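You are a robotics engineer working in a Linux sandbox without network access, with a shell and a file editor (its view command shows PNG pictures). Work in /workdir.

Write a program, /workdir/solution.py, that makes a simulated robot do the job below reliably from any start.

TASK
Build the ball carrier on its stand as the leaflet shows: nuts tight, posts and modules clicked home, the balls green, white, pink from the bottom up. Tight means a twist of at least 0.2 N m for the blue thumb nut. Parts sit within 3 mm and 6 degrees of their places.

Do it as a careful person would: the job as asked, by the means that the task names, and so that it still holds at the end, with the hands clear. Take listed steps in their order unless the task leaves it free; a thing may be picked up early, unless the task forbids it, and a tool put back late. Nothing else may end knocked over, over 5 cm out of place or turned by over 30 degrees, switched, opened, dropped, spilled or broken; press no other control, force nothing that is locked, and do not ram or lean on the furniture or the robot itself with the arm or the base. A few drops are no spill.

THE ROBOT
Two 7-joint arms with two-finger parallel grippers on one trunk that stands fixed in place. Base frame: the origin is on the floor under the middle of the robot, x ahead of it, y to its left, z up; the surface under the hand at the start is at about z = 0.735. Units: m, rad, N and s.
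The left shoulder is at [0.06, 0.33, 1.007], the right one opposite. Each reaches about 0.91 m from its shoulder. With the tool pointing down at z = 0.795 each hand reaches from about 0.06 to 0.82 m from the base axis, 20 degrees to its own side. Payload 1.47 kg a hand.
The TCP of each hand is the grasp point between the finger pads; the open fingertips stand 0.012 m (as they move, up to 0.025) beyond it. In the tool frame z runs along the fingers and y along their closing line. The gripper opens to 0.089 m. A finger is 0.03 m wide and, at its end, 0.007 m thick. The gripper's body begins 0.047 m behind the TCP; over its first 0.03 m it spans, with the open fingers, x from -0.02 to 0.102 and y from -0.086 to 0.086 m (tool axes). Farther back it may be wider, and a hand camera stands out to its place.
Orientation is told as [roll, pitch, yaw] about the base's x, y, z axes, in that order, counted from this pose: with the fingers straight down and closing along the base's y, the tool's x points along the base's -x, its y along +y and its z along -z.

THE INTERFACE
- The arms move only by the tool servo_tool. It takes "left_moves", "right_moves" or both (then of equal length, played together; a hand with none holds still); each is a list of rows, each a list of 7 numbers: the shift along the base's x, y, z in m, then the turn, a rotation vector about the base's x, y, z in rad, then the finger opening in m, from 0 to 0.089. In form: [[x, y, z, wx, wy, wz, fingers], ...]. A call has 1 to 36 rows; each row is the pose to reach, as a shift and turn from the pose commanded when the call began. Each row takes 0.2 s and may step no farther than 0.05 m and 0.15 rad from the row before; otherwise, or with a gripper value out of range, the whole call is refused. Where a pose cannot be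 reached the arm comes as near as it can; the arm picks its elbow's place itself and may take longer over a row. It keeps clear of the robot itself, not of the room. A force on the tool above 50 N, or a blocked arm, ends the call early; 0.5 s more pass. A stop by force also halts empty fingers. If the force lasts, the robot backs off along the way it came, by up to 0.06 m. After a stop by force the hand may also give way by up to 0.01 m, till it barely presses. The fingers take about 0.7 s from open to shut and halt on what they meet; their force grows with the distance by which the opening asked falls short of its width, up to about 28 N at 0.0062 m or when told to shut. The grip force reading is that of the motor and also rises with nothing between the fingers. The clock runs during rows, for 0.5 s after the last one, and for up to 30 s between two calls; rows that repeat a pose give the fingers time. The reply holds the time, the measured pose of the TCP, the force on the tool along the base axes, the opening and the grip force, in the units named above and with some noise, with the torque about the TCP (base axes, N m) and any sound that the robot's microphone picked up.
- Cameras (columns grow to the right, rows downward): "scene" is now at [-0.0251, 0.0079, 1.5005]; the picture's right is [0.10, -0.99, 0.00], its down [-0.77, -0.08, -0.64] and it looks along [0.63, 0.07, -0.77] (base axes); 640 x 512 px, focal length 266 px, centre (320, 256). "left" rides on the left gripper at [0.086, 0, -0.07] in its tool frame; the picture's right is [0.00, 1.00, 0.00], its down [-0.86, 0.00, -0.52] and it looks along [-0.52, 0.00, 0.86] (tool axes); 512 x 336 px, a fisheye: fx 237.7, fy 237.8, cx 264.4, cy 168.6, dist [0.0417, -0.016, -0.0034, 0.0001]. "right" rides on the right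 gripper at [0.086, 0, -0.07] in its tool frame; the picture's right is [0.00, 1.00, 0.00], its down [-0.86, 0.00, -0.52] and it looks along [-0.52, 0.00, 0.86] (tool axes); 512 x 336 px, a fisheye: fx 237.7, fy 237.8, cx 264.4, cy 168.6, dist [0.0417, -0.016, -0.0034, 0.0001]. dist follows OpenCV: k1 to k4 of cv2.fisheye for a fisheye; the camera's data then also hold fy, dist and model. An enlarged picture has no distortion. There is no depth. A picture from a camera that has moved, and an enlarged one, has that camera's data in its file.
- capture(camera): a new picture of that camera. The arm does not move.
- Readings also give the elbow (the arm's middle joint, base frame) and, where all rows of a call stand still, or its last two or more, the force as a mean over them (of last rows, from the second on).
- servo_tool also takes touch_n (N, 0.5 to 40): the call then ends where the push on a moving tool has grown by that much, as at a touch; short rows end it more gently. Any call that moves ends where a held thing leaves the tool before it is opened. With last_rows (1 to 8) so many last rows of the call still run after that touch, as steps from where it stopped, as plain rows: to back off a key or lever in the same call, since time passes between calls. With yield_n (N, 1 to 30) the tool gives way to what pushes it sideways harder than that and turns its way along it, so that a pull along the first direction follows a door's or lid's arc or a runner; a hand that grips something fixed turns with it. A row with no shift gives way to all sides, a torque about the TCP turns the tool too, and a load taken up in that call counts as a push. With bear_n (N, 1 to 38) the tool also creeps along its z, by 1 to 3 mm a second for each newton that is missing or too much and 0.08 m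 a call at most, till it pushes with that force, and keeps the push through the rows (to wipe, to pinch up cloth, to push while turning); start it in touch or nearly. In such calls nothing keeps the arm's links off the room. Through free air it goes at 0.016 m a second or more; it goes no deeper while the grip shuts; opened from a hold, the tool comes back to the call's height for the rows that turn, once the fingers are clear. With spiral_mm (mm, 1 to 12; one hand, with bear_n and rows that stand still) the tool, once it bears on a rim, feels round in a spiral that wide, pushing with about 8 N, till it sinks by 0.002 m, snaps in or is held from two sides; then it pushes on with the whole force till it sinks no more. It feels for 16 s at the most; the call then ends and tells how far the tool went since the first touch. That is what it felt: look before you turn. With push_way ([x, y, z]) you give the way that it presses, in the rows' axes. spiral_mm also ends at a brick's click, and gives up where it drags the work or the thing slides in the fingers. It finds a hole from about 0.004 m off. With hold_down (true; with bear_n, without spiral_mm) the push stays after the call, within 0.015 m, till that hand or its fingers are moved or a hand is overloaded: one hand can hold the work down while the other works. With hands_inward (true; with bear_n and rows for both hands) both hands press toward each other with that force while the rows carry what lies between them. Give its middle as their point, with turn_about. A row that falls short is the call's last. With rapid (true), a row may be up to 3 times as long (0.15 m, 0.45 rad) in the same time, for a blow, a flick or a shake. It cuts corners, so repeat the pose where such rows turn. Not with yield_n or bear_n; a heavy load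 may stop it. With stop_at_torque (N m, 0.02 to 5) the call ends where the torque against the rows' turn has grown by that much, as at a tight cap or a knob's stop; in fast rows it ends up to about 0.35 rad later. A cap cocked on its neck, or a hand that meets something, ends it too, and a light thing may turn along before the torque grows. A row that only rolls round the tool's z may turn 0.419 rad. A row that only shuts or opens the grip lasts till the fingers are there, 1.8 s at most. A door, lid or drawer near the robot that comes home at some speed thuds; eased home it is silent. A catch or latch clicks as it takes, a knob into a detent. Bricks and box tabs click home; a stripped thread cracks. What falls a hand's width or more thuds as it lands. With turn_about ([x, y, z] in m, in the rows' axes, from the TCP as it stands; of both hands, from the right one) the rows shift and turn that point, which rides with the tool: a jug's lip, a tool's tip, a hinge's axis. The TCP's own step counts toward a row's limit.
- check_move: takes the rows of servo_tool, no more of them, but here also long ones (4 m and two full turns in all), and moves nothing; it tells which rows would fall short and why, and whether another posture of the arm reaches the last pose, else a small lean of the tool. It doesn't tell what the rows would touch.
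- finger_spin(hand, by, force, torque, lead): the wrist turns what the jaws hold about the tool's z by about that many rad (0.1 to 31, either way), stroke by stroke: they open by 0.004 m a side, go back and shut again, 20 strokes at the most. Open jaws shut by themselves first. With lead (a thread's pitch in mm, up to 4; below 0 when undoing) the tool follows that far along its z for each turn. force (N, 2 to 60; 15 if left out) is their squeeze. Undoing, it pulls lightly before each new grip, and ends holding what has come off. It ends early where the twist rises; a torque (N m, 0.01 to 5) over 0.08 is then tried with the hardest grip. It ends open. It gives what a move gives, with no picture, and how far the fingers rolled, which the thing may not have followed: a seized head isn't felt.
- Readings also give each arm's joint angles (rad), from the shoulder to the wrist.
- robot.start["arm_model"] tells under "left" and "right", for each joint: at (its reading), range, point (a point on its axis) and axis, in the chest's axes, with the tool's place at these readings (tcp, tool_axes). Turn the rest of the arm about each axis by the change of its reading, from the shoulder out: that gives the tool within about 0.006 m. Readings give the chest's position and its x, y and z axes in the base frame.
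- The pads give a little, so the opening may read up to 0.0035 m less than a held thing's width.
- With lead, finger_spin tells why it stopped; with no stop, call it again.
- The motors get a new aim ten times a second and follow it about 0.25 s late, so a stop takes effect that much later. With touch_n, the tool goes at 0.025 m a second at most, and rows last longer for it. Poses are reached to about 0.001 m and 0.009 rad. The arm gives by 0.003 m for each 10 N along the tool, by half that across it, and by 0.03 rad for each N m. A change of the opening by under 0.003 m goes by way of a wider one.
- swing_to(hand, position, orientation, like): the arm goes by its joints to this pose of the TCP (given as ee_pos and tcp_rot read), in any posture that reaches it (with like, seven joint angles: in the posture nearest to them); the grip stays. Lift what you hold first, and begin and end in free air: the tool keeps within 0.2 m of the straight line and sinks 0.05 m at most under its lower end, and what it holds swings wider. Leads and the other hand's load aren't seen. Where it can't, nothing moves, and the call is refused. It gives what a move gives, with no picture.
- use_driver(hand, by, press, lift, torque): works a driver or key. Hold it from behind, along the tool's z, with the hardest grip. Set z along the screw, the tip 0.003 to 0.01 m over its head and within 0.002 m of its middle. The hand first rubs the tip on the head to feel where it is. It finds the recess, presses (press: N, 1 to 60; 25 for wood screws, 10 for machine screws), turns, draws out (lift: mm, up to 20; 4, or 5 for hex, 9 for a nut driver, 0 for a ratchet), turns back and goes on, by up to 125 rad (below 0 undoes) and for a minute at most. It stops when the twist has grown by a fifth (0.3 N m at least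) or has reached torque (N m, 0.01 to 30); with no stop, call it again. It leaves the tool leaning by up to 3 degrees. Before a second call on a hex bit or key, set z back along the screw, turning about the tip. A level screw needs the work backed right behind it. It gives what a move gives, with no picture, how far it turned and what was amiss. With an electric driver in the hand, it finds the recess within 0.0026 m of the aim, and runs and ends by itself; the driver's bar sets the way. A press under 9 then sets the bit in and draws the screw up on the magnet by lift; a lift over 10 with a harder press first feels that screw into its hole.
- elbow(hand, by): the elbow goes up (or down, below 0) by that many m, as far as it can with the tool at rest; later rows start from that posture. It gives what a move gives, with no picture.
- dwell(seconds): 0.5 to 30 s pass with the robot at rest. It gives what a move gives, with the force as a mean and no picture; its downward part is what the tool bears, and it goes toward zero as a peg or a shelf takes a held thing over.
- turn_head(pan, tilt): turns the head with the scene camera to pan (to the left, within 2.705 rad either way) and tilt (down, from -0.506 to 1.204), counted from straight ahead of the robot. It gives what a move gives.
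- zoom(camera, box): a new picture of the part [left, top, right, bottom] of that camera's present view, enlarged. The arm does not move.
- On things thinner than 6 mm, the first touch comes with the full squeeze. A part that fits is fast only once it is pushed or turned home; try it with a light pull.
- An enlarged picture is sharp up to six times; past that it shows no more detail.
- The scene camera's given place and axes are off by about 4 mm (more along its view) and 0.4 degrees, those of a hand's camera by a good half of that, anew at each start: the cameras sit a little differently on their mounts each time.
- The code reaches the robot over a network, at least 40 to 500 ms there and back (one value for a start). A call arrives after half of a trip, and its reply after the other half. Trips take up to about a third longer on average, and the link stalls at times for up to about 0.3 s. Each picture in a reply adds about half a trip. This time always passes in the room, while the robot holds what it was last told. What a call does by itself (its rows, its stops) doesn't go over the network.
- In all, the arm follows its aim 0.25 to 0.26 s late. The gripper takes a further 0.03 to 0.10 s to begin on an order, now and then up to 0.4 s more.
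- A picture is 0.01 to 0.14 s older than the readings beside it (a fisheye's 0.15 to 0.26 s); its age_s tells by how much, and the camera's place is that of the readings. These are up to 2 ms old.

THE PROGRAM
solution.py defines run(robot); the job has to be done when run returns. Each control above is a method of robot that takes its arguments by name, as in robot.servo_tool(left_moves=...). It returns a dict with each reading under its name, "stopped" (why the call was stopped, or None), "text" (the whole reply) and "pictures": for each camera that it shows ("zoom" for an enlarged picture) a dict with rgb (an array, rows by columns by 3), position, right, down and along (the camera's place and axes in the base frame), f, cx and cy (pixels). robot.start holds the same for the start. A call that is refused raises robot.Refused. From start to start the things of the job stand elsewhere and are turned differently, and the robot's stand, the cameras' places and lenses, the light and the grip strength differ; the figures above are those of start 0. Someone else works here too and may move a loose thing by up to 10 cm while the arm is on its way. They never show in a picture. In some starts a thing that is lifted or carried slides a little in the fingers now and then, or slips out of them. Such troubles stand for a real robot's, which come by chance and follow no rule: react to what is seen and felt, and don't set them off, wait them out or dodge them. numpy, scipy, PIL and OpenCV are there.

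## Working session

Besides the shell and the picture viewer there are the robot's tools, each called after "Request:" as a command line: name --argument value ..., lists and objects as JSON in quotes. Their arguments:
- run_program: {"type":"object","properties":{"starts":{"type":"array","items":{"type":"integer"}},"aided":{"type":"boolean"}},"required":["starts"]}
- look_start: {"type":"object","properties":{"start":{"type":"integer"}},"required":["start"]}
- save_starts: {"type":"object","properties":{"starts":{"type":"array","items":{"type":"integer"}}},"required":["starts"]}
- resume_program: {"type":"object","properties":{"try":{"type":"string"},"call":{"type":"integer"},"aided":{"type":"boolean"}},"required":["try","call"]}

Start 0 reads:
clock: 0.0
left_ee_pos: [0.4307, 0.1688, 1.0373]
left_tcp_rot: [0.0, 0.0, 0.0]
left_contact_force: [-0.3, -0.1, 0.4]
left_moment: [-0.06, -0.02, 0.03]
left_gripper_width: 0.0886
left_finger_force: 0.2
left_joint angles: [0.691, -0.262, -0.248, 2.101, -0.066, 1.295, -2.674]
left_elbow: [0.0477, 0.3538, 1.3039]
right_ee_pos: [0.4361, -0.1547, 1.0365]
right_tcp_rot: [0.0, 0.0, 0.0]
right_contact_force: [-0.5, -0.8, 0.3]
right_moment: [0.03, -0.01, -0.04]
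right_gripper_width: 0.0888
right_finger_force: 0.1
right_joint angles: [1.45, -0.363, -0.873, 2.061, -0.284, 1.33, -2.461]
right_elbow: [0.094, -0.407, 1.2951]
chest position: [-0.0002, -0.0, 1.0069]
chest axes: [[1.0, 0.0004, 0.0], [-0.0004, 1.0, 0.0], [0.0, 0.0, 1.0]]
head pan, tilt: [0.103, 0.881]
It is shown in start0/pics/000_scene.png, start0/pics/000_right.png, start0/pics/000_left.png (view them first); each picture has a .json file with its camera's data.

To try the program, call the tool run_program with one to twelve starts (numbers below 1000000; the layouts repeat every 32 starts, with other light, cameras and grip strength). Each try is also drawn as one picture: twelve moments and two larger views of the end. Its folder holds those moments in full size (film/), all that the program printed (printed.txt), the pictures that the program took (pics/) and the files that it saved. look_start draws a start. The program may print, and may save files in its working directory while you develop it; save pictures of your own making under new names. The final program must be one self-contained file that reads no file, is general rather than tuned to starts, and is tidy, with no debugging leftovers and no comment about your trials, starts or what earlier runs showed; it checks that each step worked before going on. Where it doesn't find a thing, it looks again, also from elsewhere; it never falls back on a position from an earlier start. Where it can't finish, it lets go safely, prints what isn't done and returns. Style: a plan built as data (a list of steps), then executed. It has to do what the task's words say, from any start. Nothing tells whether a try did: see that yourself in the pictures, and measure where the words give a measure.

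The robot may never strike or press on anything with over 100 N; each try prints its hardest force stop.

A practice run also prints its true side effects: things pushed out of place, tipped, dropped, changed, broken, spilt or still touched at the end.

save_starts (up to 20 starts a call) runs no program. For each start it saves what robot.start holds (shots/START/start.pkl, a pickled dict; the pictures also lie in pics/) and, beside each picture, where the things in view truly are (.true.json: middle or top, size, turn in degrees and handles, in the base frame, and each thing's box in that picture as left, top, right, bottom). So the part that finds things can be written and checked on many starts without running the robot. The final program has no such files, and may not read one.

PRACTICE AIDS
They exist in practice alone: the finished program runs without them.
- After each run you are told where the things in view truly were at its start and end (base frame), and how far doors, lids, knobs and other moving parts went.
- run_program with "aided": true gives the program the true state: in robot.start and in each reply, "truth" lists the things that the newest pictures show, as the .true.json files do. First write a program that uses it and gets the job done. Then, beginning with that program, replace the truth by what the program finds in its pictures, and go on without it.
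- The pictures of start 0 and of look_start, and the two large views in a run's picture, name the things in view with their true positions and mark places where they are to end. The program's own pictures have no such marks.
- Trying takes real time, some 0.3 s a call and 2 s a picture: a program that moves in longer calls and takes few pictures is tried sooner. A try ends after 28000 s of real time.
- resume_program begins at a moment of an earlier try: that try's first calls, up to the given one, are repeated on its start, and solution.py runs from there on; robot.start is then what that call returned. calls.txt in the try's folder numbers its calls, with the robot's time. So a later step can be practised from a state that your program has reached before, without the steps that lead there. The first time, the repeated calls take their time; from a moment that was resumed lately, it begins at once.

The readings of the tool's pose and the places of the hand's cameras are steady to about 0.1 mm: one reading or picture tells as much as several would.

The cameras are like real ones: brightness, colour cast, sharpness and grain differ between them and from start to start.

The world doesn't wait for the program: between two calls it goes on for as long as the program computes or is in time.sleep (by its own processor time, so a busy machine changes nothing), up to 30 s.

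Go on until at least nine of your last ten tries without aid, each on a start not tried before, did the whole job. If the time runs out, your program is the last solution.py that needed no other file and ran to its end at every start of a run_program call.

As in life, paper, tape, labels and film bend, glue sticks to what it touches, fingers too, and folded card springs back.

```bash
cd /workdir; ls -laR . | head -100; cat start0/pics/*.json
```

```text
.:
total 16
drwxr-xr-x  4 agent agent 4096 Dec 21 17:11 .
drwxr-xr-x 22 root  root  4096 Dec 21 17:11 ..
drwxr-xr-x  2 agent agent 4096 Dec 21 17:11 pics
drwxr-xr-x  3 agent agent 4096 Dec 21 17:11 start0

./pics:
total 8
drwxr-xr-x 2 agent agent 4096 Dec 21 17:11 .
drwxr-xr-x 4 agent agent 4096 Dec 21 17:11 ..

./start0:
total 12
drwxr-xr-x 3 agent agent 4096 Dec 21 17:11 .
drwxr-xr-x 4 agent agent 4096 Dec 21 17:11 ..
drwxr-xr-x 2 agent agent 4096 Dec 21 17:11 pics

./start0/pics:
total 940
drwxr-xr-x 2 agent agent   4096 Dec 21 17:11 .
drwxr-xr-x 3 agent agent   4096 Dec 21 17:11 ..
-rw-r--r-- 1 agent agent    272 Jan  1  1970 000_left.json
-rw-r--r-- 1 agent agent 255545 Jan  1  1970 000_left.png
-rw-r--r-- 1 agent agent    274 Jan  1  1970 000_right.json
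-rw-r--r-- 1 agent agent 265648 Jan  1  1970 000_right.png
-rw-r--r-- 1 agent agent    199 Jan  1  1970 000_scene.json
-rw-r--r-- 1 agent agent 414333 Jan  1  1970 000_scene.png
{"position": [0.3446, 0.1676, 1.1082], "right": [-0.0004, 1.0, -0.0002], "down": [0.8557, 0.0004, 0.5174], "along": [0.5174, 0.0001, -0.8557], "f": 237.7, "cx": 264.4, "cy": 168.6, "fy": 237.8, "dist": [0.0417, -0.016, -0.0034, 0.0001], "model": "fisheye", "age_s": 0.183}{"position": [0.3514, -0.1552, 1.1083], "right": [-0.0003, 1.0, -0.0003], "down": [0.8557, 0.0005, 0.5174], "along": [0.5174, -0.0001, -0.8557], "f": 237.7, "cx": 264.4, "cy": 168.6, "fy": 237.8, "dist": [0.0417, -0.016, -0.0034, 0.0001], "model": "fisheye", "age_s": 0.231}{"position": [-0.0251, 0.0079, 1.5005], "right": [0.1033, -0.9947, 0.0], "down": [-0.7677, -0.0797, -0.6358], "along": [0.6324, 0.0657, -0.7719], "f": 266.3, "cx": 320.0, "cy": 256.0, "age_s": 0.051}
```

View /workdir/start0/pics/000_scene.png

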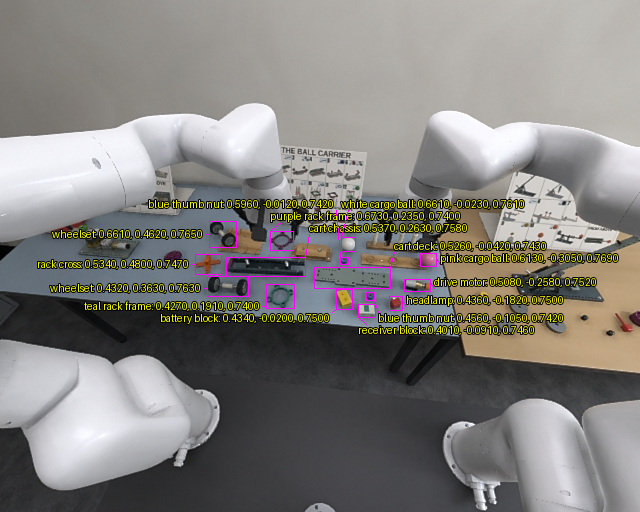

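View /workdir/start0/pics/000_right.png

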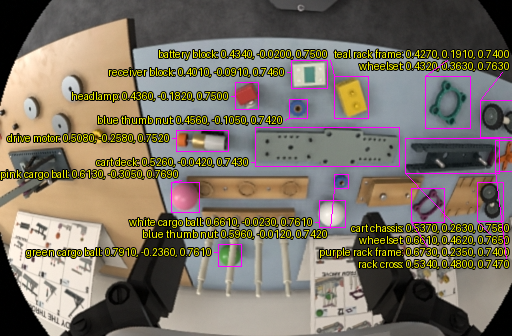

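View /workdir/start0/pics/000_left.png

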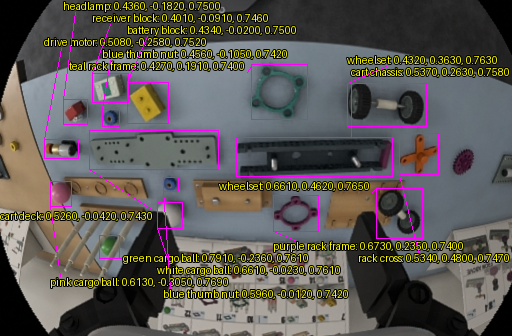

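Request:
save_starts --starts '[0,1,2,3,4,5,6,7,8,9,10,11,12,13,14,15,16,17,18,19]'

```text
shots/0: start.pkl, pics/000_scene.true.json, pics/000_right.true.json, pics/000_left.true.json
shots/1: start.pkl, pics/000_scene.true.json, pics/000_right.true.json, pics/000_left.true.json
shots/2: start.pkl, pics/000_scene.true.json, pics/000_right.true.json, pics/000_left.true.json
shots/3: start.pkl, pics/000_scene.true.json, pics/000_right.true.json, pics/000_left.true.json
shots/4: start.pkl, pics/000_scene.true.json, pics/000_right.true.json, pics/000_left.true.json
shots/5: start.pkl, pics/000_scene.true.json, pics/000_right.true.json, pics/000_left.true.json
shots/6: start.pkl, pics/000_scene.true.json, pics/000_right.true.json, pics/000_left.true.json
shots/7: start.pkl, pics/000_scene.true.json, pics/000_right.true.json, pics/000_left.true.json
shots/8: start.pkl, pics/000_scene.true.json, pics/000_right.true.json, pics/000_left.true.json
shots/9: start.pkl, pics/000_scene.true.json, pics/000_right.true.json, pics/000_left.true.json
shots/10: start.pkl, pics/000_scene.true.json, pics/000_right.true.json, pics/000_left.true.json
shots/11: start.pkl, pics/000_scene.true.json, pics/000_right.true.json, pics/000_left.true.json
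shots/12: start.pkl, pics/000_scene.true.json, pics/000_right.true.json, pics/000_left.true.json
shots/13: start.pkl, pics/000_scene.true.json, pics/000_right.true.json, pics/000_left.true.json
shots/14: start.pkl, pics/000_scene.true.json, pics/000_right.true.json, pics/000_left.true.json
shots/15: start.pkl, pics/000_scene.true.json, pics/000_right.true.json, pics/000_left.true.json
shots/16: start.pkl, pics/000_scene.true.json, pics/000_right.true.json, pics/000_left.true.json
shots/17: start.pkl, pics/000_scene.true.json, pics/000_right.true.json, pics/000_left.true.json
shots/18: start.pkl, pics/000_scene.true.json, pics/000_right.true.json, pics/000_left.true.json
shots/19: start.pkl, pics/000_scene.true.json, pics/000_right.true.json, pics/000_left.true.json
```

Request:
look_start --start 1

```text
clock: 0.0
left_ee_pos: [0.4082, 0.218, 1.0906]
left_tcp_rot: [0.0, 0.0, 0.0]
left_contact_force: [0.1, 0.0, 0.0]
left_moment: [-0.02, -0.02, -0.02]
left_gripper_width: 0.0888
left_finger_force: 0.1
left_joint angles: [1.061, -0.471, -0.574, 2.053, -0.25, 1.496, -2.583]
left_elbow: [0.0398, 0.4249, 1.2911]
right_ee_pos: [0.4519, -0.0994, 1.0481]
right_tcp_rot: [0.0, 0.0, 0.0]
right_contact_force: [0.3, 0.0, -0.2]
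right_moment: [0.01, -0.01, -0.03]
right_gripper_width: 0.0888
right_finger_force: 0.1
right_joint angles: [0.531, -0.084, 0.002, 1.901, 0.0, 1.325, -2.609]
right_elbow: [0.0844, -0.3144, 1.3015]
chest position: [-0.0, 0.0001, 1.0071]
chest axes: [[1.0, 0.0, 0.0], [0.0, 1.0, 0.0], [0.0, 0.0, 1.0]]
head pan, tilt: [0.276, 0.949]
pictures: runs/002_start1/pics/000_scene.png, runs/002_start1/pics/000_right.png, runs/002_start1/pics/000_left.png
```

```bash
cd /workdir; cat shots/0/pics/000_scene.true.json; echo; cat shots/0/pics/000_right.true.json; echo; ls -R shots/0 runs; python -c "
import pickle
s=pickle.load(open('shots/0/start.pkl','rb'))
for k,v in s.items():
    if k!='pictures': print(k,v)
print({k:{kk:(vv if kk!='rgb' else vv.shape) for kk,vv in v.items()} for k,v in s['pictures'].items()})
"; nproc; free -g; python -V; pip list 2>/dev/null
```

```text
{"time_s": 0.0, "things": [{"name": "cart chassis", "centre": [0.537, 0.263, 0.758], "size": [0.272, 0.054, 0.046], "yaw": -87.0, "tilt": 0, "foot_top_z": [0.735, 0.781], "box": [226, 257, 305, 276]}, {"name": "wheelset", "centre": [0.432, 0.363, 0.763], "size": [0.055, 0.116, 0.055], "yaw": -1.0, "tilt": 0, "foot_top_z": [0.735, 0.79], "box": [207, 276, 248, 296]}, {"name": "wheelset", "centre": [0.661, 0.462, 0.765], "size": [0.055, 0.116, 0.055], "yaw": -41.0, "tilt": 2, "foot_top_z": [0.735, 0.795], "box": [209, 221, 236, 247]}, {"name": "cart deck", "centre": [0.526, -0.042, 0.743], "size": [0.26, 0.07, 0.016], "yaw": -91.0, "tilt": 0, "foot_top_z": [0.735, 0.751], "box": [314, 267, 390, 288]}, {"name": "teal rack frame", "centre": [0.427, 0.191, 0.74], "size": [0.071, 0.071, 0.01], "yaw": -108.0, "tilt": 0, "foot_top_z": [0.735, 0.745], "box": [266, 284, 294, 308]}, {"name": "purple rack frame", "centre": [0.673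, 0.235, 0.74], "size": [0.07, 0.07, 0.01], "yaw": 140.0, "tilt": 0, "foot_top_z": [0.735, 0.745], "box": [270, 231, 293, 250]}, {"name": "green cargo ball", "centre": [0.791, -0.236, 0.761], "size": [0.052, 0.052, 0.052], "yaw": -53.0, "tilt": 0, "foot_top_z": [0.735, 0.787]}, {"name": "white cargo ball", "centre": [0.661, -0.023, 0.761], "size": [0.052, 0.052, 0.052], "yaw": 99.0, "tilt": 0, "foot_top_z": [0.735, 0.787], "box": [341, 237, 355, 251]}, {"name": "pink cargo ball", "centre": [0.613, -0.305, 0.769], "size": [0.052, 0.052, 0.052], "yaw": 81.0, "tilt": 0, "foot_top_z": [0.743, 0.795], "box": [420, 253, 436, 266]}, {"name": "rack cross", "centre": [0.534, 0.48, 0.747], "size": [0.07, 0.07, 0.024], "yaw": 64.0, "tilt": 0, "foot_top_z": [0.735, 0.759], "box": [195, 254, 221, 274]}, {"name": "blue thumb nut", "centre": [0.456, -0.105, 0.742], "size": [0.026, 0.026, 0.015], "yaw": 48.0, "tilt": 0, "foot_top_z": [0.735, 0.75], "box": [366, 292, 374, 300]}, {"name": "blue thumb nut", "centre": [0.596, -0.012, 0.742], "size": [0.026, 0.026, 0.015], "yaw": 75.0, "tilt": 0, "foot_top_z": [0.735, 0.75], "box": [340, 257, 348, 264]}, {"name": "drive motor", "centre": [0.508, -0.258, 0.752], "size": [0.025, 0.083, 0.035], "yaw": 173.0, "tilt": 0, "foot_top_z": [0.735, 0.77], "box": [404, 279, 430, 291]}, {"name": "battery block", "centre": [0.434, -0.02, 0.75], "size": [0.034, 0.052, 0.03], "yaw": 115.0, "tilt": 0, "foot_top_z": [0.735, 0.765], "box": [336, 289, 352, 309]}, {"name": "receiver block", "centre": [0.401, -0.091, 0.746], "size": [0.034, 0.048, 0.022], "yaw": -175.0, "tilt": 0, "foot_top_z": [0.735, 0.757], "box": [358, 304, 375, 317]}, {"name": "headlamp", "centre": [0.436, -0.182, 0.75], "size": [0.03, 0.03, 0.03], "yaw": -156.0, "tilt": 0, "foot_top_z": [0.735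, 0.765], "box": [389, 296, 402, 310]}]}
{"time_s": 0.0, "things": [{"name": "cart chassis", "centre": [0.537, 0.263, 0.758], "size": [0.272, 0.054, 0.046], "yaw": -87.0, "tilt": 0, "foot_top_z": [0.735, 0.781], "box": [405, 138, 499, 173]}, {"name": "wheelset", "centre": [0.432, 0.363, 0.763], "size": [0.055, 0.116, 0.055], "yaw": -1.0, "tilt": 0, "foot_top_z": [0.735, 0.79], "box": [480, 100, 524, 137]}, {"name": "wheelset", "centre": [0.661, 0.462, 0.765], "size": [0.055, 0.116, 0.055], "yaw": -41.0, "tilt": 2, "foot_top_z": [0.735, 0.795], "box": [477, 182, 503, 221]}, {"name": "cart deck", "centre": [0.526, -0.042, 0.743], "size": [0.26, 0.07, 0.016], "yaw": -91.0, "tilt": 0, "foot_top_z": [0.735, 0.751], "box": [255, 127, 399, 166]}, {"name": "teal rack frame", "centre": [0.427, 0.191, 0.74], "size": [0.071, 0.071, 0.01], "yaw": -108.0, "tilt": 0, "foot_top_z": [0.735, 0.745], "box": [425, 76, 470, 128]}, {"name": "purple rack frame", "centre": [0.673, 0.235, 0.74], "size": [0.07, 0.07, 0.01], "yaw": 140.0, "tilt": 0, "foot_top_z": [0.735, 0.745], "box": [411, 188, 444, 222]}, {"name": "green cargo ball", "centre": [0.791, -0.236, 0.761], "size": [0.052, 0.052, 0.052], "yaw": -53.0, "tilt": 0, "foot_top_z": [0.735, 0.787], "box": [218, 244, 241, 266]}, {"name": "white cargo ball", "centre": [0.661, -0.023, 0.761], "size": [0.052, 0.052, 0.052], "yaw": 99.0, "tilt": 0, "foot_top_z": [0.735, 0.787], "box": [319, 200, 345, 227]}, {"name": "pink cargo ball", "centre": [0.613, -0.305, 0.769], "size": [0.052, 0.052, 0.052], "yaw": 81.0, "tilt": 0, "foot_top_z": [0.743, 0.795], "box": [171, 182, 199, 212]}, {"name": "rack cross", "centre": [0.534, 0.48, 0.747], "size": [0.07, 0.07, 0.024], "yaw": 64.0, "tilt": 0, "foot_top_z": [0.735, 0.759], "box": [495, 140, 517, 171]},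 {"name": "blue thumb nut", "centre": [0.456, -0.105, 0.742], "size": [0.026, 0.026, 0.015], "yaw": 48.0, "tilt": 0, "foot_top_z": [0.735, 0.75], "box": [289, 99, 307, 118]}, {"name": "blue thumb nut", "centre": [0.596, -0.012, 0.742], "size": [0.026, 0.026, 0.015], "yaw": 75.0, "tilt": 0, "foot_top_z": [0.735, 0.75], "box": [334, 174, 348, 188]}, {"name": "drive motor", "centre": [0.508, -0.258, 0.752], "size": [0.025, 0.083, 0.035], "yaw": 173.0, "tilt": 0, "foot_top_z": [0.735, 0.77], "box": [176, 130, 228, 151]}, {"name": "battery block", "centre": [0.434, -0.02, 0.75], "size": [0.034, 0.052, 0.03], "yaw": 115.0, "tilt": 0, "foot_top_z": [0.735, 0.765], "box": [334, 76, 368, 118]}, {"name": "receiver block", "centre": [0.401, -0.091, 0.746], "size": [0.034, 0.048, 0.022], "yaw": -175.0, "tilt": 0, "foot_top_z": [0.735, 0.757], "box": [291, 60, 327, 88]}, {"name": "headlamp", "centre": [0.436, -0.182, 0.75], "size": [0.03, 0.03, 0.03], "yaw": -156.0, "tilt": 0, "foot_top_z": [0.735, 0.765], "box": [235, 82, 258, 109]}]}
runs:
002_start1

runs/002_start1:
pics

runs/002_start1/pics:
000_left.json
000_left.png
000_right.json
000_right.png
000_scene.json
000_scene.png

shots/0:
pics
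start.pkl

shots/0/pics:
000_left.json
000_left.png
000_left.true.json
000_right.json
000_right.png
000_right.true.json
000_scene.json
000_scene.png
000_scene.true.json
stopped None
text clock: 0.0
left_ee_pos: [0.4307, 0.1688, 1.0373]
left_tcp_rot: [0.0, 0.0, 0.0]
left_contact_force: [-0.3, -0.1, 0.4]
left_moment: [-0.06, -0.02, 0.03]
left_gripper_width: 0.0886
left_finger_force: 0.2
left_joint angles: [0.691, -0.262, -0.248, 2.101, -0.066, 1.295, -2.674]
left_elbow: [0.0477, 0.3538, 1.3039]
right_ee_pos: [0.4361, -0.1547, 1.0365]
right_tcp_rot: [0.0, 0.0, 0.0]
right_contact_force: [-0.5, -0.8, 0.3]
right_moment: [0.03, -0.01, -0.04]
right_gripper_width: 0.0888
right_finger_force: 0.1
right_joint angles: [1.45, -0.363, -0.873, 2.061, -0.284, 1.33, -2.461]
right_elbow: [0.094, -0.407, 1.2951]
chest position: [-0.0002, -0.0, 1.0069]
chest axes: [[1.0, 0.0004, 0.0], [-0.0004, 1.0, 0.0], [0.0, 0.0, 1.0]]
head pan, tilt: [0.103, 0.881]
clock 0.0
left_ee_pos [0.4307, 0.1688, 1.0373]
left_tcp_rot [0.0, 0.0, 0.0]
left_contact_force [-0.3, -0.1, 0.4]
left_moment [-0.06, -0.02, 0.03]
left_gripper_width 0.0886
left_finger_force 0.2
left_joint angles [0.691, -0.262, -0.248, 2.101, -0.066, 1.295, -2.674]
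left_elbow [0.0477, 0.3538, 1.3039]
right_ee_pos [0.4361, -0.1547, 1.0365]
right_tcp_rot [0.0, 0.0, 0.0]
right_contact_force [-0.5, -0.8, 0.3]
right_moment [0.03, -0.01, -0.04]
right_gripper_width 0.0888
right_finger_force 0.1
right_joint angles [1.45, -0.363, -0.873, 2.061, -0.284, 1.33, -2.461]
right_elbow [0.094, -0.407, 1.2951]
chest position [-0.0002, -0.0, 1.0069]
chest axes [[1.0, 0.0004, 0.0], [-0.0004, 1.0, 0.0], [0.0, 0.0, 1.0]]
head pan, tilt [0.103, 0.881]
arm_model {'left': {'at': [0.69045, -0.26093, -0.24853, 2.10103, -0.06597, 1.29434, -2.67315], 'range': [[-3.05433, 3.05433], [-2.02458, 2.05949], [-3.05433, 3.05433], [-0.05236, 3.15905], [-3.05433, 3.05433], [-1.65806, 3.10669], [-3.05433, 3.05433]], 'point': [[0.06, 0.33, 0.0], [0.06, 0.33, 0.0], [0.0017, 0.3781, 0.2831], [0.0479, 0.3568, 0.2962], [0.363, 0.2032, 0.2771], [0.363, 0.2032, 0.2771], [0.4309, 0.1689, 0.1801]], 'axis': [[0.0, 0.0, -1.0], [0.6369, 0.771, 0.0], [0.1989, -0.1643, -0.9662], [0.4341, 0.8986, -0.0635], [-0.8586, 0.434, 0.273], [0.4512, 0.8924, 0.0], [0.0, 0.0, 1.0]], 'slides': [False, False, False, False, False, False, False], 'tcp': [0.4309, 0.1689, 0.0303], 'tool_axes': [[-1.0, -0.0003, 0.0], [-0.0003, 1.0, 0.0], [0.0, 0.0, -1.0]]}, 'right': {'at': [1.45089, -0.36338, -0.87232, 2.06141, -0.28414, 1.32959, -2.46039], 'range': [[-3.05433, 3.05433], [-2.02458, 2.05949], [-3.05433, 3.05433], [-0.05236, 3.15905], [-3.05433, 3.05433], [-1.65806, 3.10669], [-3.05433, 3.05433]], 'point': [[0.06, -0.33, 0.0], [0.06, -0.33, 0.0], [0.0475, -0.4334, 0.2739], [0.0912, -0.4069, 0.2859], [0.377, -0.203, 0.2763], [0.377, -0.203, 0.2763], [0.436, -0.1551, 0.1793]], 'axis': [[0.0, 0.0, 1.0], [-0.9928, 0.1196, 0.0], [-0.0425, -0.3529, 0.9347], [-0.5528, 0.7876, 0.2723], [0.7541, 0.6118, -0.2388], [-0.6301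, 0.7765, 0.0], [0.0, 0.0, -1.0]], 'slides': [False, False, False, False, False, False, False], 'tcp': [0.436, -0.1551, 0.0295], 'tool_axes': [[-1.0, -0.0005, 0.0], [-0.0005, 1.0, 0.0], [0.0, 0.0, -1.0]]}}
{'scene': {'position': array([-0.0251,  0.0079,  1.5005]), 'right': array([ 0.1033, -0.9947,  0.    ]), 'down': array([-0.7677, -0.0797, -0.6358]), 'along': array([ 0.6324,  0.0657, -0.7719]), 'f': 266.3, 'cx': 320.0, 'cy': 256.0, 'age_s': 0.051, 'rgb': (512, 640, 3)}, 'right': {'position': array([ 0.3514, -0.1552,  1.1083]), 'right': array([-3.e-04,  1.e+00, -3.e-04]), 'down': array([8.557e-01, 5.000e-04, 5.174e-01]), 'along': array([ 5.174e-01, -1.000e-04, -8.557e-01]), 'f': 237.7, 'cx': 264.4, 'cy': 168.6, 'fy': 237.8, 'dist': array([ 0.0417, -0.016 , -0.0034,  0.0001]), 'model': 'fisheye', 'age_s': 0.231, 'rgb': (336, 512, 3)}, 'left': {'position': array([0.3446, 0.1676, 1.1082]), 'right': array([-4.e-04,  1.e+00, -2.e-04]), 'down': array([8.557e-01, 4.000e-04, 5.174e-01]), 'along': array([ 5.174e-01,  1.000e-04, -8.557e-01]), 'f': 237.7, 'cx': 264.4, 'cy': 168.6, 'fy': 237.8, 'dist': array([ 0.0417, -0.016 , -0.0034,  0.0001]), 'model': 'fisheye', 'age_s': 0.183, 'rgb': (336, 512, 3)}}
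2
               total        used        free      shared  buff/cache   available
Mem:               3           0           3           0           0           3
Swap:              0           0           0
Python 3.13.15
```

View /workdir/runs/002_start1/pics/000_scene.png

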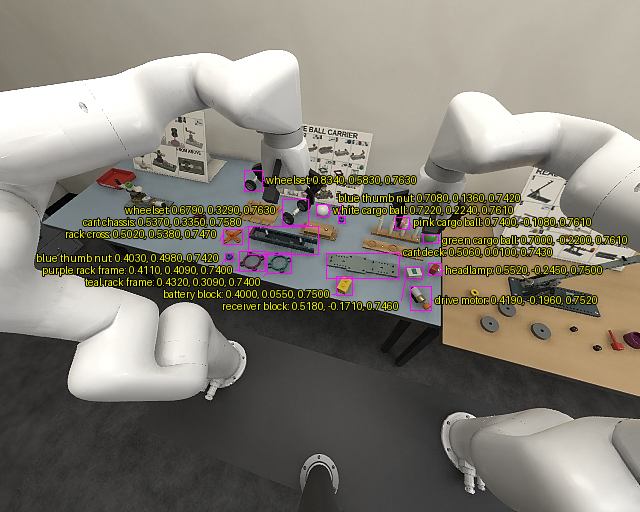

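```bash
cd /workdir; cat > solution.py <<'EOF'
import numpy as np
from PIL import Image
def rows(d, n, w=0.088, r=(0,0,0)):
    return [[d[0]*(i+1)/n, d[1]*(i+1)/n, d[2]*(i+1)/n, r[0]*(i+1)/n, r[1]*(i+1)/n, r[2]*(i+1)/n, w] for i in range(n)]
def run(robot):
    s = robot.start
    print(s.keys())
    print(s.get('truth'))
    L = np.array(s['left_ee_pos']); R = np.array(s['right_ee_pos'])
    r = robot.servo_tool(left_moves=rows(np.array([0.3,0.6,1.05])-L, 14), right_moves=rows(np.array([0.3,-0.55,1.05])-R, 14))
    print(r['text']); print(r.keys(), r['pictures'].keys())
    r = robot.turn_head(pan=0.15, tilt=0.75)
    print(r['text']); print(r['pictures'].keys())
    r = robot.capture(camera='scene')
    print(r['text'])
    for box in ([270,170,400,274],[280,175,345,227],[330,175,395,227],[280,215,345,267],[330,215,395,267],[200,240,330,344],[320,240,450,344]):
        r = robot.zoom(camera='scene', box=box)
        print(r['text'], {k:(v if k!='rgb' else v.shape) for k,v in r['pictures']['zoom'].items()})
EOF
```

```text
(no output)
```

Request:
run_program --starts '[0]' --aided true

```text
start 0: the program ran to its end; ended at 9 s after 10 calls; force stops 0; side effects: none; picture: runs/003_start0/film.png
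truly, at the start (base frame, m): cart chassis middle [0.537, 0.263, 0.758], turned -87.0 degrees; wheelset middle [0.432, 0.363, 0.763], turned -1.0 degrees; wheelset middle [0.661, 0.462, 0.765], turned -41.0 degrees; cart deck middle [0.526, -0.042, 0.743], turned -91.0 degrees; teal rack frame middle [0.427, 0.191, 0.74], turned -108.0 degrees; purple rack frame middle [0.673, 0.235, 0.74], turned 140.0 degrees; green cargo ball middle [0.791, -0.236, 0.761], turned -53.0 degrees; white cargo ball middle [0.661, -0.023, 0.761], turned 99.0 degrees; pink cargo ball middle [0.613, -0.305, 0.769], turned 81.0 degrees; rack cross middle [0.534, 0.48, 0.747], turned 64.0 degrees; blue thumb nut middle [0.456, -0.105, 0.742], turned 48.0 degrees; blue thumb nut middle [0.596, -0.012, 0.742], turned 75.0 degrees; drive motor middle [0.508, -0.258, 0.752], turned 173.0 degrees; battery block middle [0.434, -0.02, 0.75], turned 115.0 degrees; receiver block middle [0.401, -0.091, 0.746], turned -175.0 degrees; headlamp middle [0.436, -0.182, 0.75], turned -156.0 degrees
truly, at the end (base frame, m): cart chassis middle [0.537, 0.263, 0.758], turned -87.0 degrees; wheelset middle [0.432, 0.363, 0.763], turned -1.0 degrees; wheelset middle [0.661, 0.462, 0.765], turned -41.0 degrees; cart deck middle [0.526, -0.042, 0.743], turned -91.0 degrees; teal rack frame middle [0.427, 0.191, 0.74], turned -108.0 degrees; purple rack frame middle [0.673, 0.235, 0.74], turned 140.0 degrees; green cargo ball middle [0.791, -0.236, 0.761], turned -53.0 degrees; white cargo ball middle [0.661, -0.023, 0.761], turned 99.0 degrees; pink cargo ball middle [0.613, -0.305, 0.769], turned 81.0 degrees; rack cross middle [0.534, 0.48, 0.747], turned 64.0 degrees; blue thumb nut middle [0.456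, -0.105, 0.742], turned 48.0 degrees; blue thumb nut middle [0.596, -0.012, 0.742], turned 75.0 degrees; drive motor middle [0.508, -0.258, 0.752], turned 173.0 degrees; battery block middle [0.434, -0.02, 0.75], turned 115.0 degrees; receiver block middle [0.401, -0.091, 0.746], turned -175.0 degrees; headlamp middle [0.436, -0.182, 0.75], turned -156.0 degrees
.6, -0.7]
right_moment: [-0.02, 0.01, -0.01]
right_gripper_width: 0.0888
right_finger_force: 0.1
right_joint angles: [0.902, -1.302, -0.817, 2.197, -0.862, 1.96, -2.932]
right_elbow: [-0.0784, -0.5682, 1.1222]
chest position: [-0.0002, -0.0, 1.0069]
chest axes: [[1.0, 0.0, 0.0], [0.0, 1.0, 0.0], [0.0, 0.0, 1.0]]
head pan, tilt: [0.15, 0.752]
dict_keys([])
taken
4.92 times; it has an f, cx and cy of its own {'position': array([-0.0193,  0.0125,  1.5109]), 'right': array([ 0.1495, -0.9888,  0.    ]), 'down': array([-0.676 , -0.1022, -0.7298]), 'along': array([ 0.7216,  0.1091, -0.6836]), 'f': 1311.2, 'cx': 246.2, 'cy': 423.4, 'age_s': 0.049, 'rgb': (512, 640, 3)}
9.85 times; it has an f, cx and cy of its own {'position': array([-0.0193,  0.0125,  1.5109]), 'right': array([ 0.1495, -0.9888,  0.    ]), 'down': array([-0.676 , -0.1022, -0.7298]), 'along': array([ 0.7216,  0.1091, -0.6836]), 'f': 2622.4, 'cx': 393.8, 'cy': 797.5, 'age_s': 0.021, 'rgb': (512, 640, 3)}
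9.85 times; it has an f, cx and cy of its own {'position': array([-0.0193,  0.0125,  1.5109]), 'right': array([ 0.1495, -0.9888,  0.    ]), 'down': array([-0.676 , -0.1022, -0.7298]), 'along': array([ 0.7216,  0.1091, -0.6836]), 'f': 2622.4, 'cx': -98.5, 'cy': 797.5, 'age_s': 0.053, 'rgb': (512, 640, 3)}
9.85 times; it has an f, cx and cy of its own {'position': array([-0.0193,  0.0125,  1.5109]), 'right': array([ 0.1495, -0.9888,  0.    ]), 'down': array([-0.676 , -0.1022, -0.7298]), 'along': array([ 0.7216,  0.1091, -0.6836]), 'f': 2622.4, 'cx': 393.8, 'cy': 403.7, 'age_s': 0.038, 'rgb': (512, 640, 3)}
9.85 times; it has an f, cx and cy of its own {'position': array([-0.0193,  0.0125,  1.5109]), 'right': array([ 0.1495, -0.9888,  0.    ]), 'down': array([-0.676 , -0.1022, -0.7298]), 'along': array([ 0.7216,  0.1091, -0.6836]), 'f': 2622.4, 'cx': -98.5, 'cy': 403.7, 'age_s': 0.02, 'rgb': (512, 640, 3)}
4.92 times; it has an f, cx and cy of its own {'position': array([-0.0193,  0.0125,  1.5109]), 'right': array([ 0.1495, -0.9888,  0.    ]), 'down': array([-0.676 , -0.1022, -0.7298]), 'along': array([ 0.7216,  0.1091, -0.6836]), 'f': 1311.2, 'cx': 590.8, 'cy': 78.8, 'age_s': 0.025, 'rgb': (512, 640, 3)}
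4.92 times; it has an f, cx and cy of its own {'position': array([-0.0193,  0.0125,  1.5109]), 'right': array([ 0.1495, -0.9888,  0.    ]), 'down': array([-0.676 , -0.1022, -0.7298]), 'along': array([ 0.7216,  0.1091, -0.6836]), 'f': 1311.2, 'cx': 0.0, 'cy': 78.8, 'age_s': 0.02, 'rgb': (512, 640, 3)}
```

```bash
cd /workdir; ls -R runs/003_start0; head -c 5000 runs/003_start0/printed.txt; cat runs/003_start0/calls.txt
```

```text
runs/003_start0:
calls.txt
film
film.png
pics
printed.txt
solution.py

runs/003_start0/film:
00_0s.png
01_0s.png
02_5s.png
03_5s.png
04_5s.png
05_5s.png
06_5s.png
07_5s.png
08_5s.png
09_5s.png
10_9s.png
11_9s.png

runs/003_start0/pics:
000_left.json
000_left.png
000_right.json
000_right.png
000_scene.json
000_scene.png
004_scene.json
004_scene.png
005_zoom.json
005_zoom.png
006_zoom.json
006_zoom.png
007_zoom.json
007_zoom.png
008_zoom.json
008_zoom.png
009_zoom.json
009_zoom.png
010_zoom.json
010_zoom.png
011_zoom.json
011_zoom.png
dict_keys(['stopped', 'text', 'clock', 'left_ee_pos', 'left_tcp_rot', 'left_contact_force', 'left_moment', 'left_gripper_width', 'left_finger_force', 'left_joint angles', 'left_elbow', 'right_ee_pos', 'right_tcp_rot', 'right_contact_force', 'right_moment', 'right_gripper_width', 'right_finger_force', 'right_joint angles', 'right_elbow', 'chest position', 'chest axes', 'head pan, tilt', 'truth', 'pictures', 'arm_model'])
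[{'name': 'cart chassis', 'centre': [0.537, 0.263, 0.758], 'size': [0.272, 0.054, 0.046], 'yaw': -87.0, 'tilt': 0, 'foot_top_z': [0.735, 0.781]}, {'name': 'wheelset', 'centre': [0.432, 0.363, 0.763], 'size': [0.055, 0.116, 0.055], 'yaw': -1.0, 'tilt': 0, 'foot_top_z': [0.735, 0.79]}, {'name': 'wheelset', 'centre': [0.661, 0.462, 0.765], 'size': [0.055, 0.116, 0.055], 'yaw': -41.0, 'tilt': 2, 'foot_top_z': [0.735, 0.795]}, {'name': 'cart deck', 'centre': [0.526, -0.042, 0.743], 'size': [0.26, 0.07, 0.016], 'yaw': -91.0, 'tilt': 0, 'foot_top_z': [0.735, 0.751]}, {'name': 'teal rack frame', 'centre': [0.427, 0.191, 0.74], 'size': [0.071, 0.071, 0.01], 'yaw': -108.0, 'tilt': 0, 'foot_top_z': [0.735, 0.745]}, {'name': 'purple rack frame', 'centre': [0.673, 0.235, 0.74], 'size': [0.07, 0.07, 0.01], 'yaw': 140.0, 'tilt': 0, 'foot_top_z': [0.735, 0.745]}, {'name': 'green cargo ball', 'centre': [0.791, -0.236, 0.761], 'size': [0.052, 0.052, 0.052], 'yaw': -53.0, 'tilt': 0, 'foot_top_z': [0.735, 0.787]}, {'name': 'white cargo ball', 'centre': [0.661, -0.023, 0.761], 'size': [0.052, 0.052, 0.052], 'yaw': 99.0, 'tilt': 0, 'foot_top_z': [0.735, 0.787]}, {'name': 'pink cargo ball', 'centre': [0.613, -0.305, 0.769], 'size': [0.052, 0.052, 0.052], 'yaw': 81.0, 'tilt': 0, 'foot_top_z': [0.743, 0.795]}, {'name': 'rack cross', 'centre': [0.534, 0.48, 0.747], 'size': [0.07, 0.07, 0.024], 'yaw': 64.0, 'tilt': 0, 'foot_top_z': [0.735, 0.759]}, {'name': 'blue thumb nut', 'centre': [0.456, -0.105, 0.742], 'size': [0.026, 0.026, 0.015], 'yaw': 48.0, 'tilt': 0, 'foot_top_z': [0.735, 0.75]}, {'name': 'blue thumb nut', 'centre': [0.596, -0.012, 0.742], 'size': [0.026, 0.026, 0.015], 'yaw': 75.0, 'tilt': 0, 'foot_top_z': [0.735, 0.75]}, {'name': 'drive motor', 'centre': [0.508, -0.258, 0.752], 'size':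 [0.025, 0.083, 0.035], 'yaw': 173.0, 'tilt': 0, 'foot_top_z': [0.735, 0.77]}, {'name': 'battery block', 'centre': [0.434, -0.02, 0.75], 'size': [0.034, 0.052, 0.03], 'yaw': 115.0, 'tilt': 0, 'foot_top_z': [0.735, 0.765]}, {'name': 'receiver block', 'centre': [0.401, -0.091, 0.746], 'size': [0.034, 0.048, 0.022], 'yaw': -175.0, 'tilt': 0, 'foot_top_z': [0.735, 0.757]}, {'name': 'headlamp', 'centre': [0.436, -0.182, 0.75], 'size': [0.03, 0.03, 0.03], 'yaw': -156.0, 'tilt': 0, 'foot_top_z': [0.735, 0.765]}]
clock: 3.7
left_ee_pos: [0.3003, 0.5975, 1.0504]
left_tcp_rot: [-0.001, 0.0, 0.0]
left_contact_force: [0.2, -0.7, -0.1]
left_moment: [0.01, 0.03, -0.03]
left_gripper_width: 0.0886
left_finger_force: 0.1
left_joint angles: [0.923, -1.311, -0.873, 2.089, -0.948, 1.997, -3.037]
left_elbow: [-0.0764, 0.5741, 1.1179]
right_ee_pos: [0.2983, -0.5479, 1.0492]
right_tcp_rot: [0.002, -0.002, 0.002]
right_contact_force: [-0.2, 0.1, 0.1]
right_moment: [-0.01, -0.01, 0.06]
right_gripper_width: 0.0888
right_finger_force: 0.0
right_joint angles: [0.901, -1.304, -0.817, 2.196, -0.862, 1.96, -2.934]
right_elbow: [-0.0772, -0.5677, 1.1194]
left joints allow a turn about the tool's z of: [0.349, -6.283]
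right joints allow a turn about the tool's z of: [6.283, -0.524]
chest position: [-0.0002, -0.0001, 1.0069]
chest axes: [[1.0, 0.0, 0.0], [0.0, 1.0, 0.0001], [0.0, -0.0001, 1.0]]
head pan, tilt: [0.103, 0.881]
dict_keys(['stopped', 'text', 'clock', 'left_ee_pos', 'left_tcp_rot', 'left_contact_force', 'left_moment', 'left_gripper_width', 'left_finger_force', 'left_joint angles', 'left_elbow', 'right_ee_pos', 'right_tcp_rot', 'right_contact_force', 'right_moment', 'right_gripper_width', 'right_finger_force', 'right_joint angles', 'right_elbow', "left joints allow a turn about the tool's z of", "right joints allow a turn about the tool's z of", 'chest position', 'chest axes', 'head pan, tilt', 'truth', 'pictures']) dict_keys([])
clock: 5.2
left_ee_pos: [0.3002, 0.5975, 1.0504]
left_tcp_rot: [0.0, 0.0, 0.0]
left_contact_force: [-0.1, 0.0, -0.6]
left_moment: [-0.02, 0.03, 0.02]
left_gripper_width: 0.0886
left_finger_force: 0.1
left_joint angles: [0.922, -1.311, -0.873, 2.089, -0.948, 1.995, -3.039]
left_elbow: [-0.0764, 0.5741, 1.1179]
right_ee_pos: [0.2986, -0.5475, 1.0492]
right_tcp_rot: [0.0, 0.0, 0.002]
right_contact_force: [0.4, -0.6, -0.7]
right_moment: [-0.02, 0.01, -0.01]
right_gripper_width: 0.0888
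right_finger_force: 0.1
right_joint angles: [0.902, -1.302, -0.817, 2.197, -0.862, 1.96, -2.932]
right_elbow: [-0.0784, -0.5682, 1.1222]
chest position: [-0.0002, -0.0, 1.0069]
chest axes: [[1.0, 0.0, 0.0], [0.0, 1.0, 0.0], [0.0, 0.0, 1.0]]
head pan, tilt: [0.15, 0.752]
dict_keys([])
taken
4.92 times; it has an f, cx and cy of its own {'positio1 3.7 s servo_tool
2 5.2 s turn_head
3 5.5 s capture
4 5.9 s zoom
5 6.4 s zoom
6 6.9 s zoom
7 7.4 s zoom
8 7.8 s zoom
9 8.3 s zoom
10 8.8 s zoom
```

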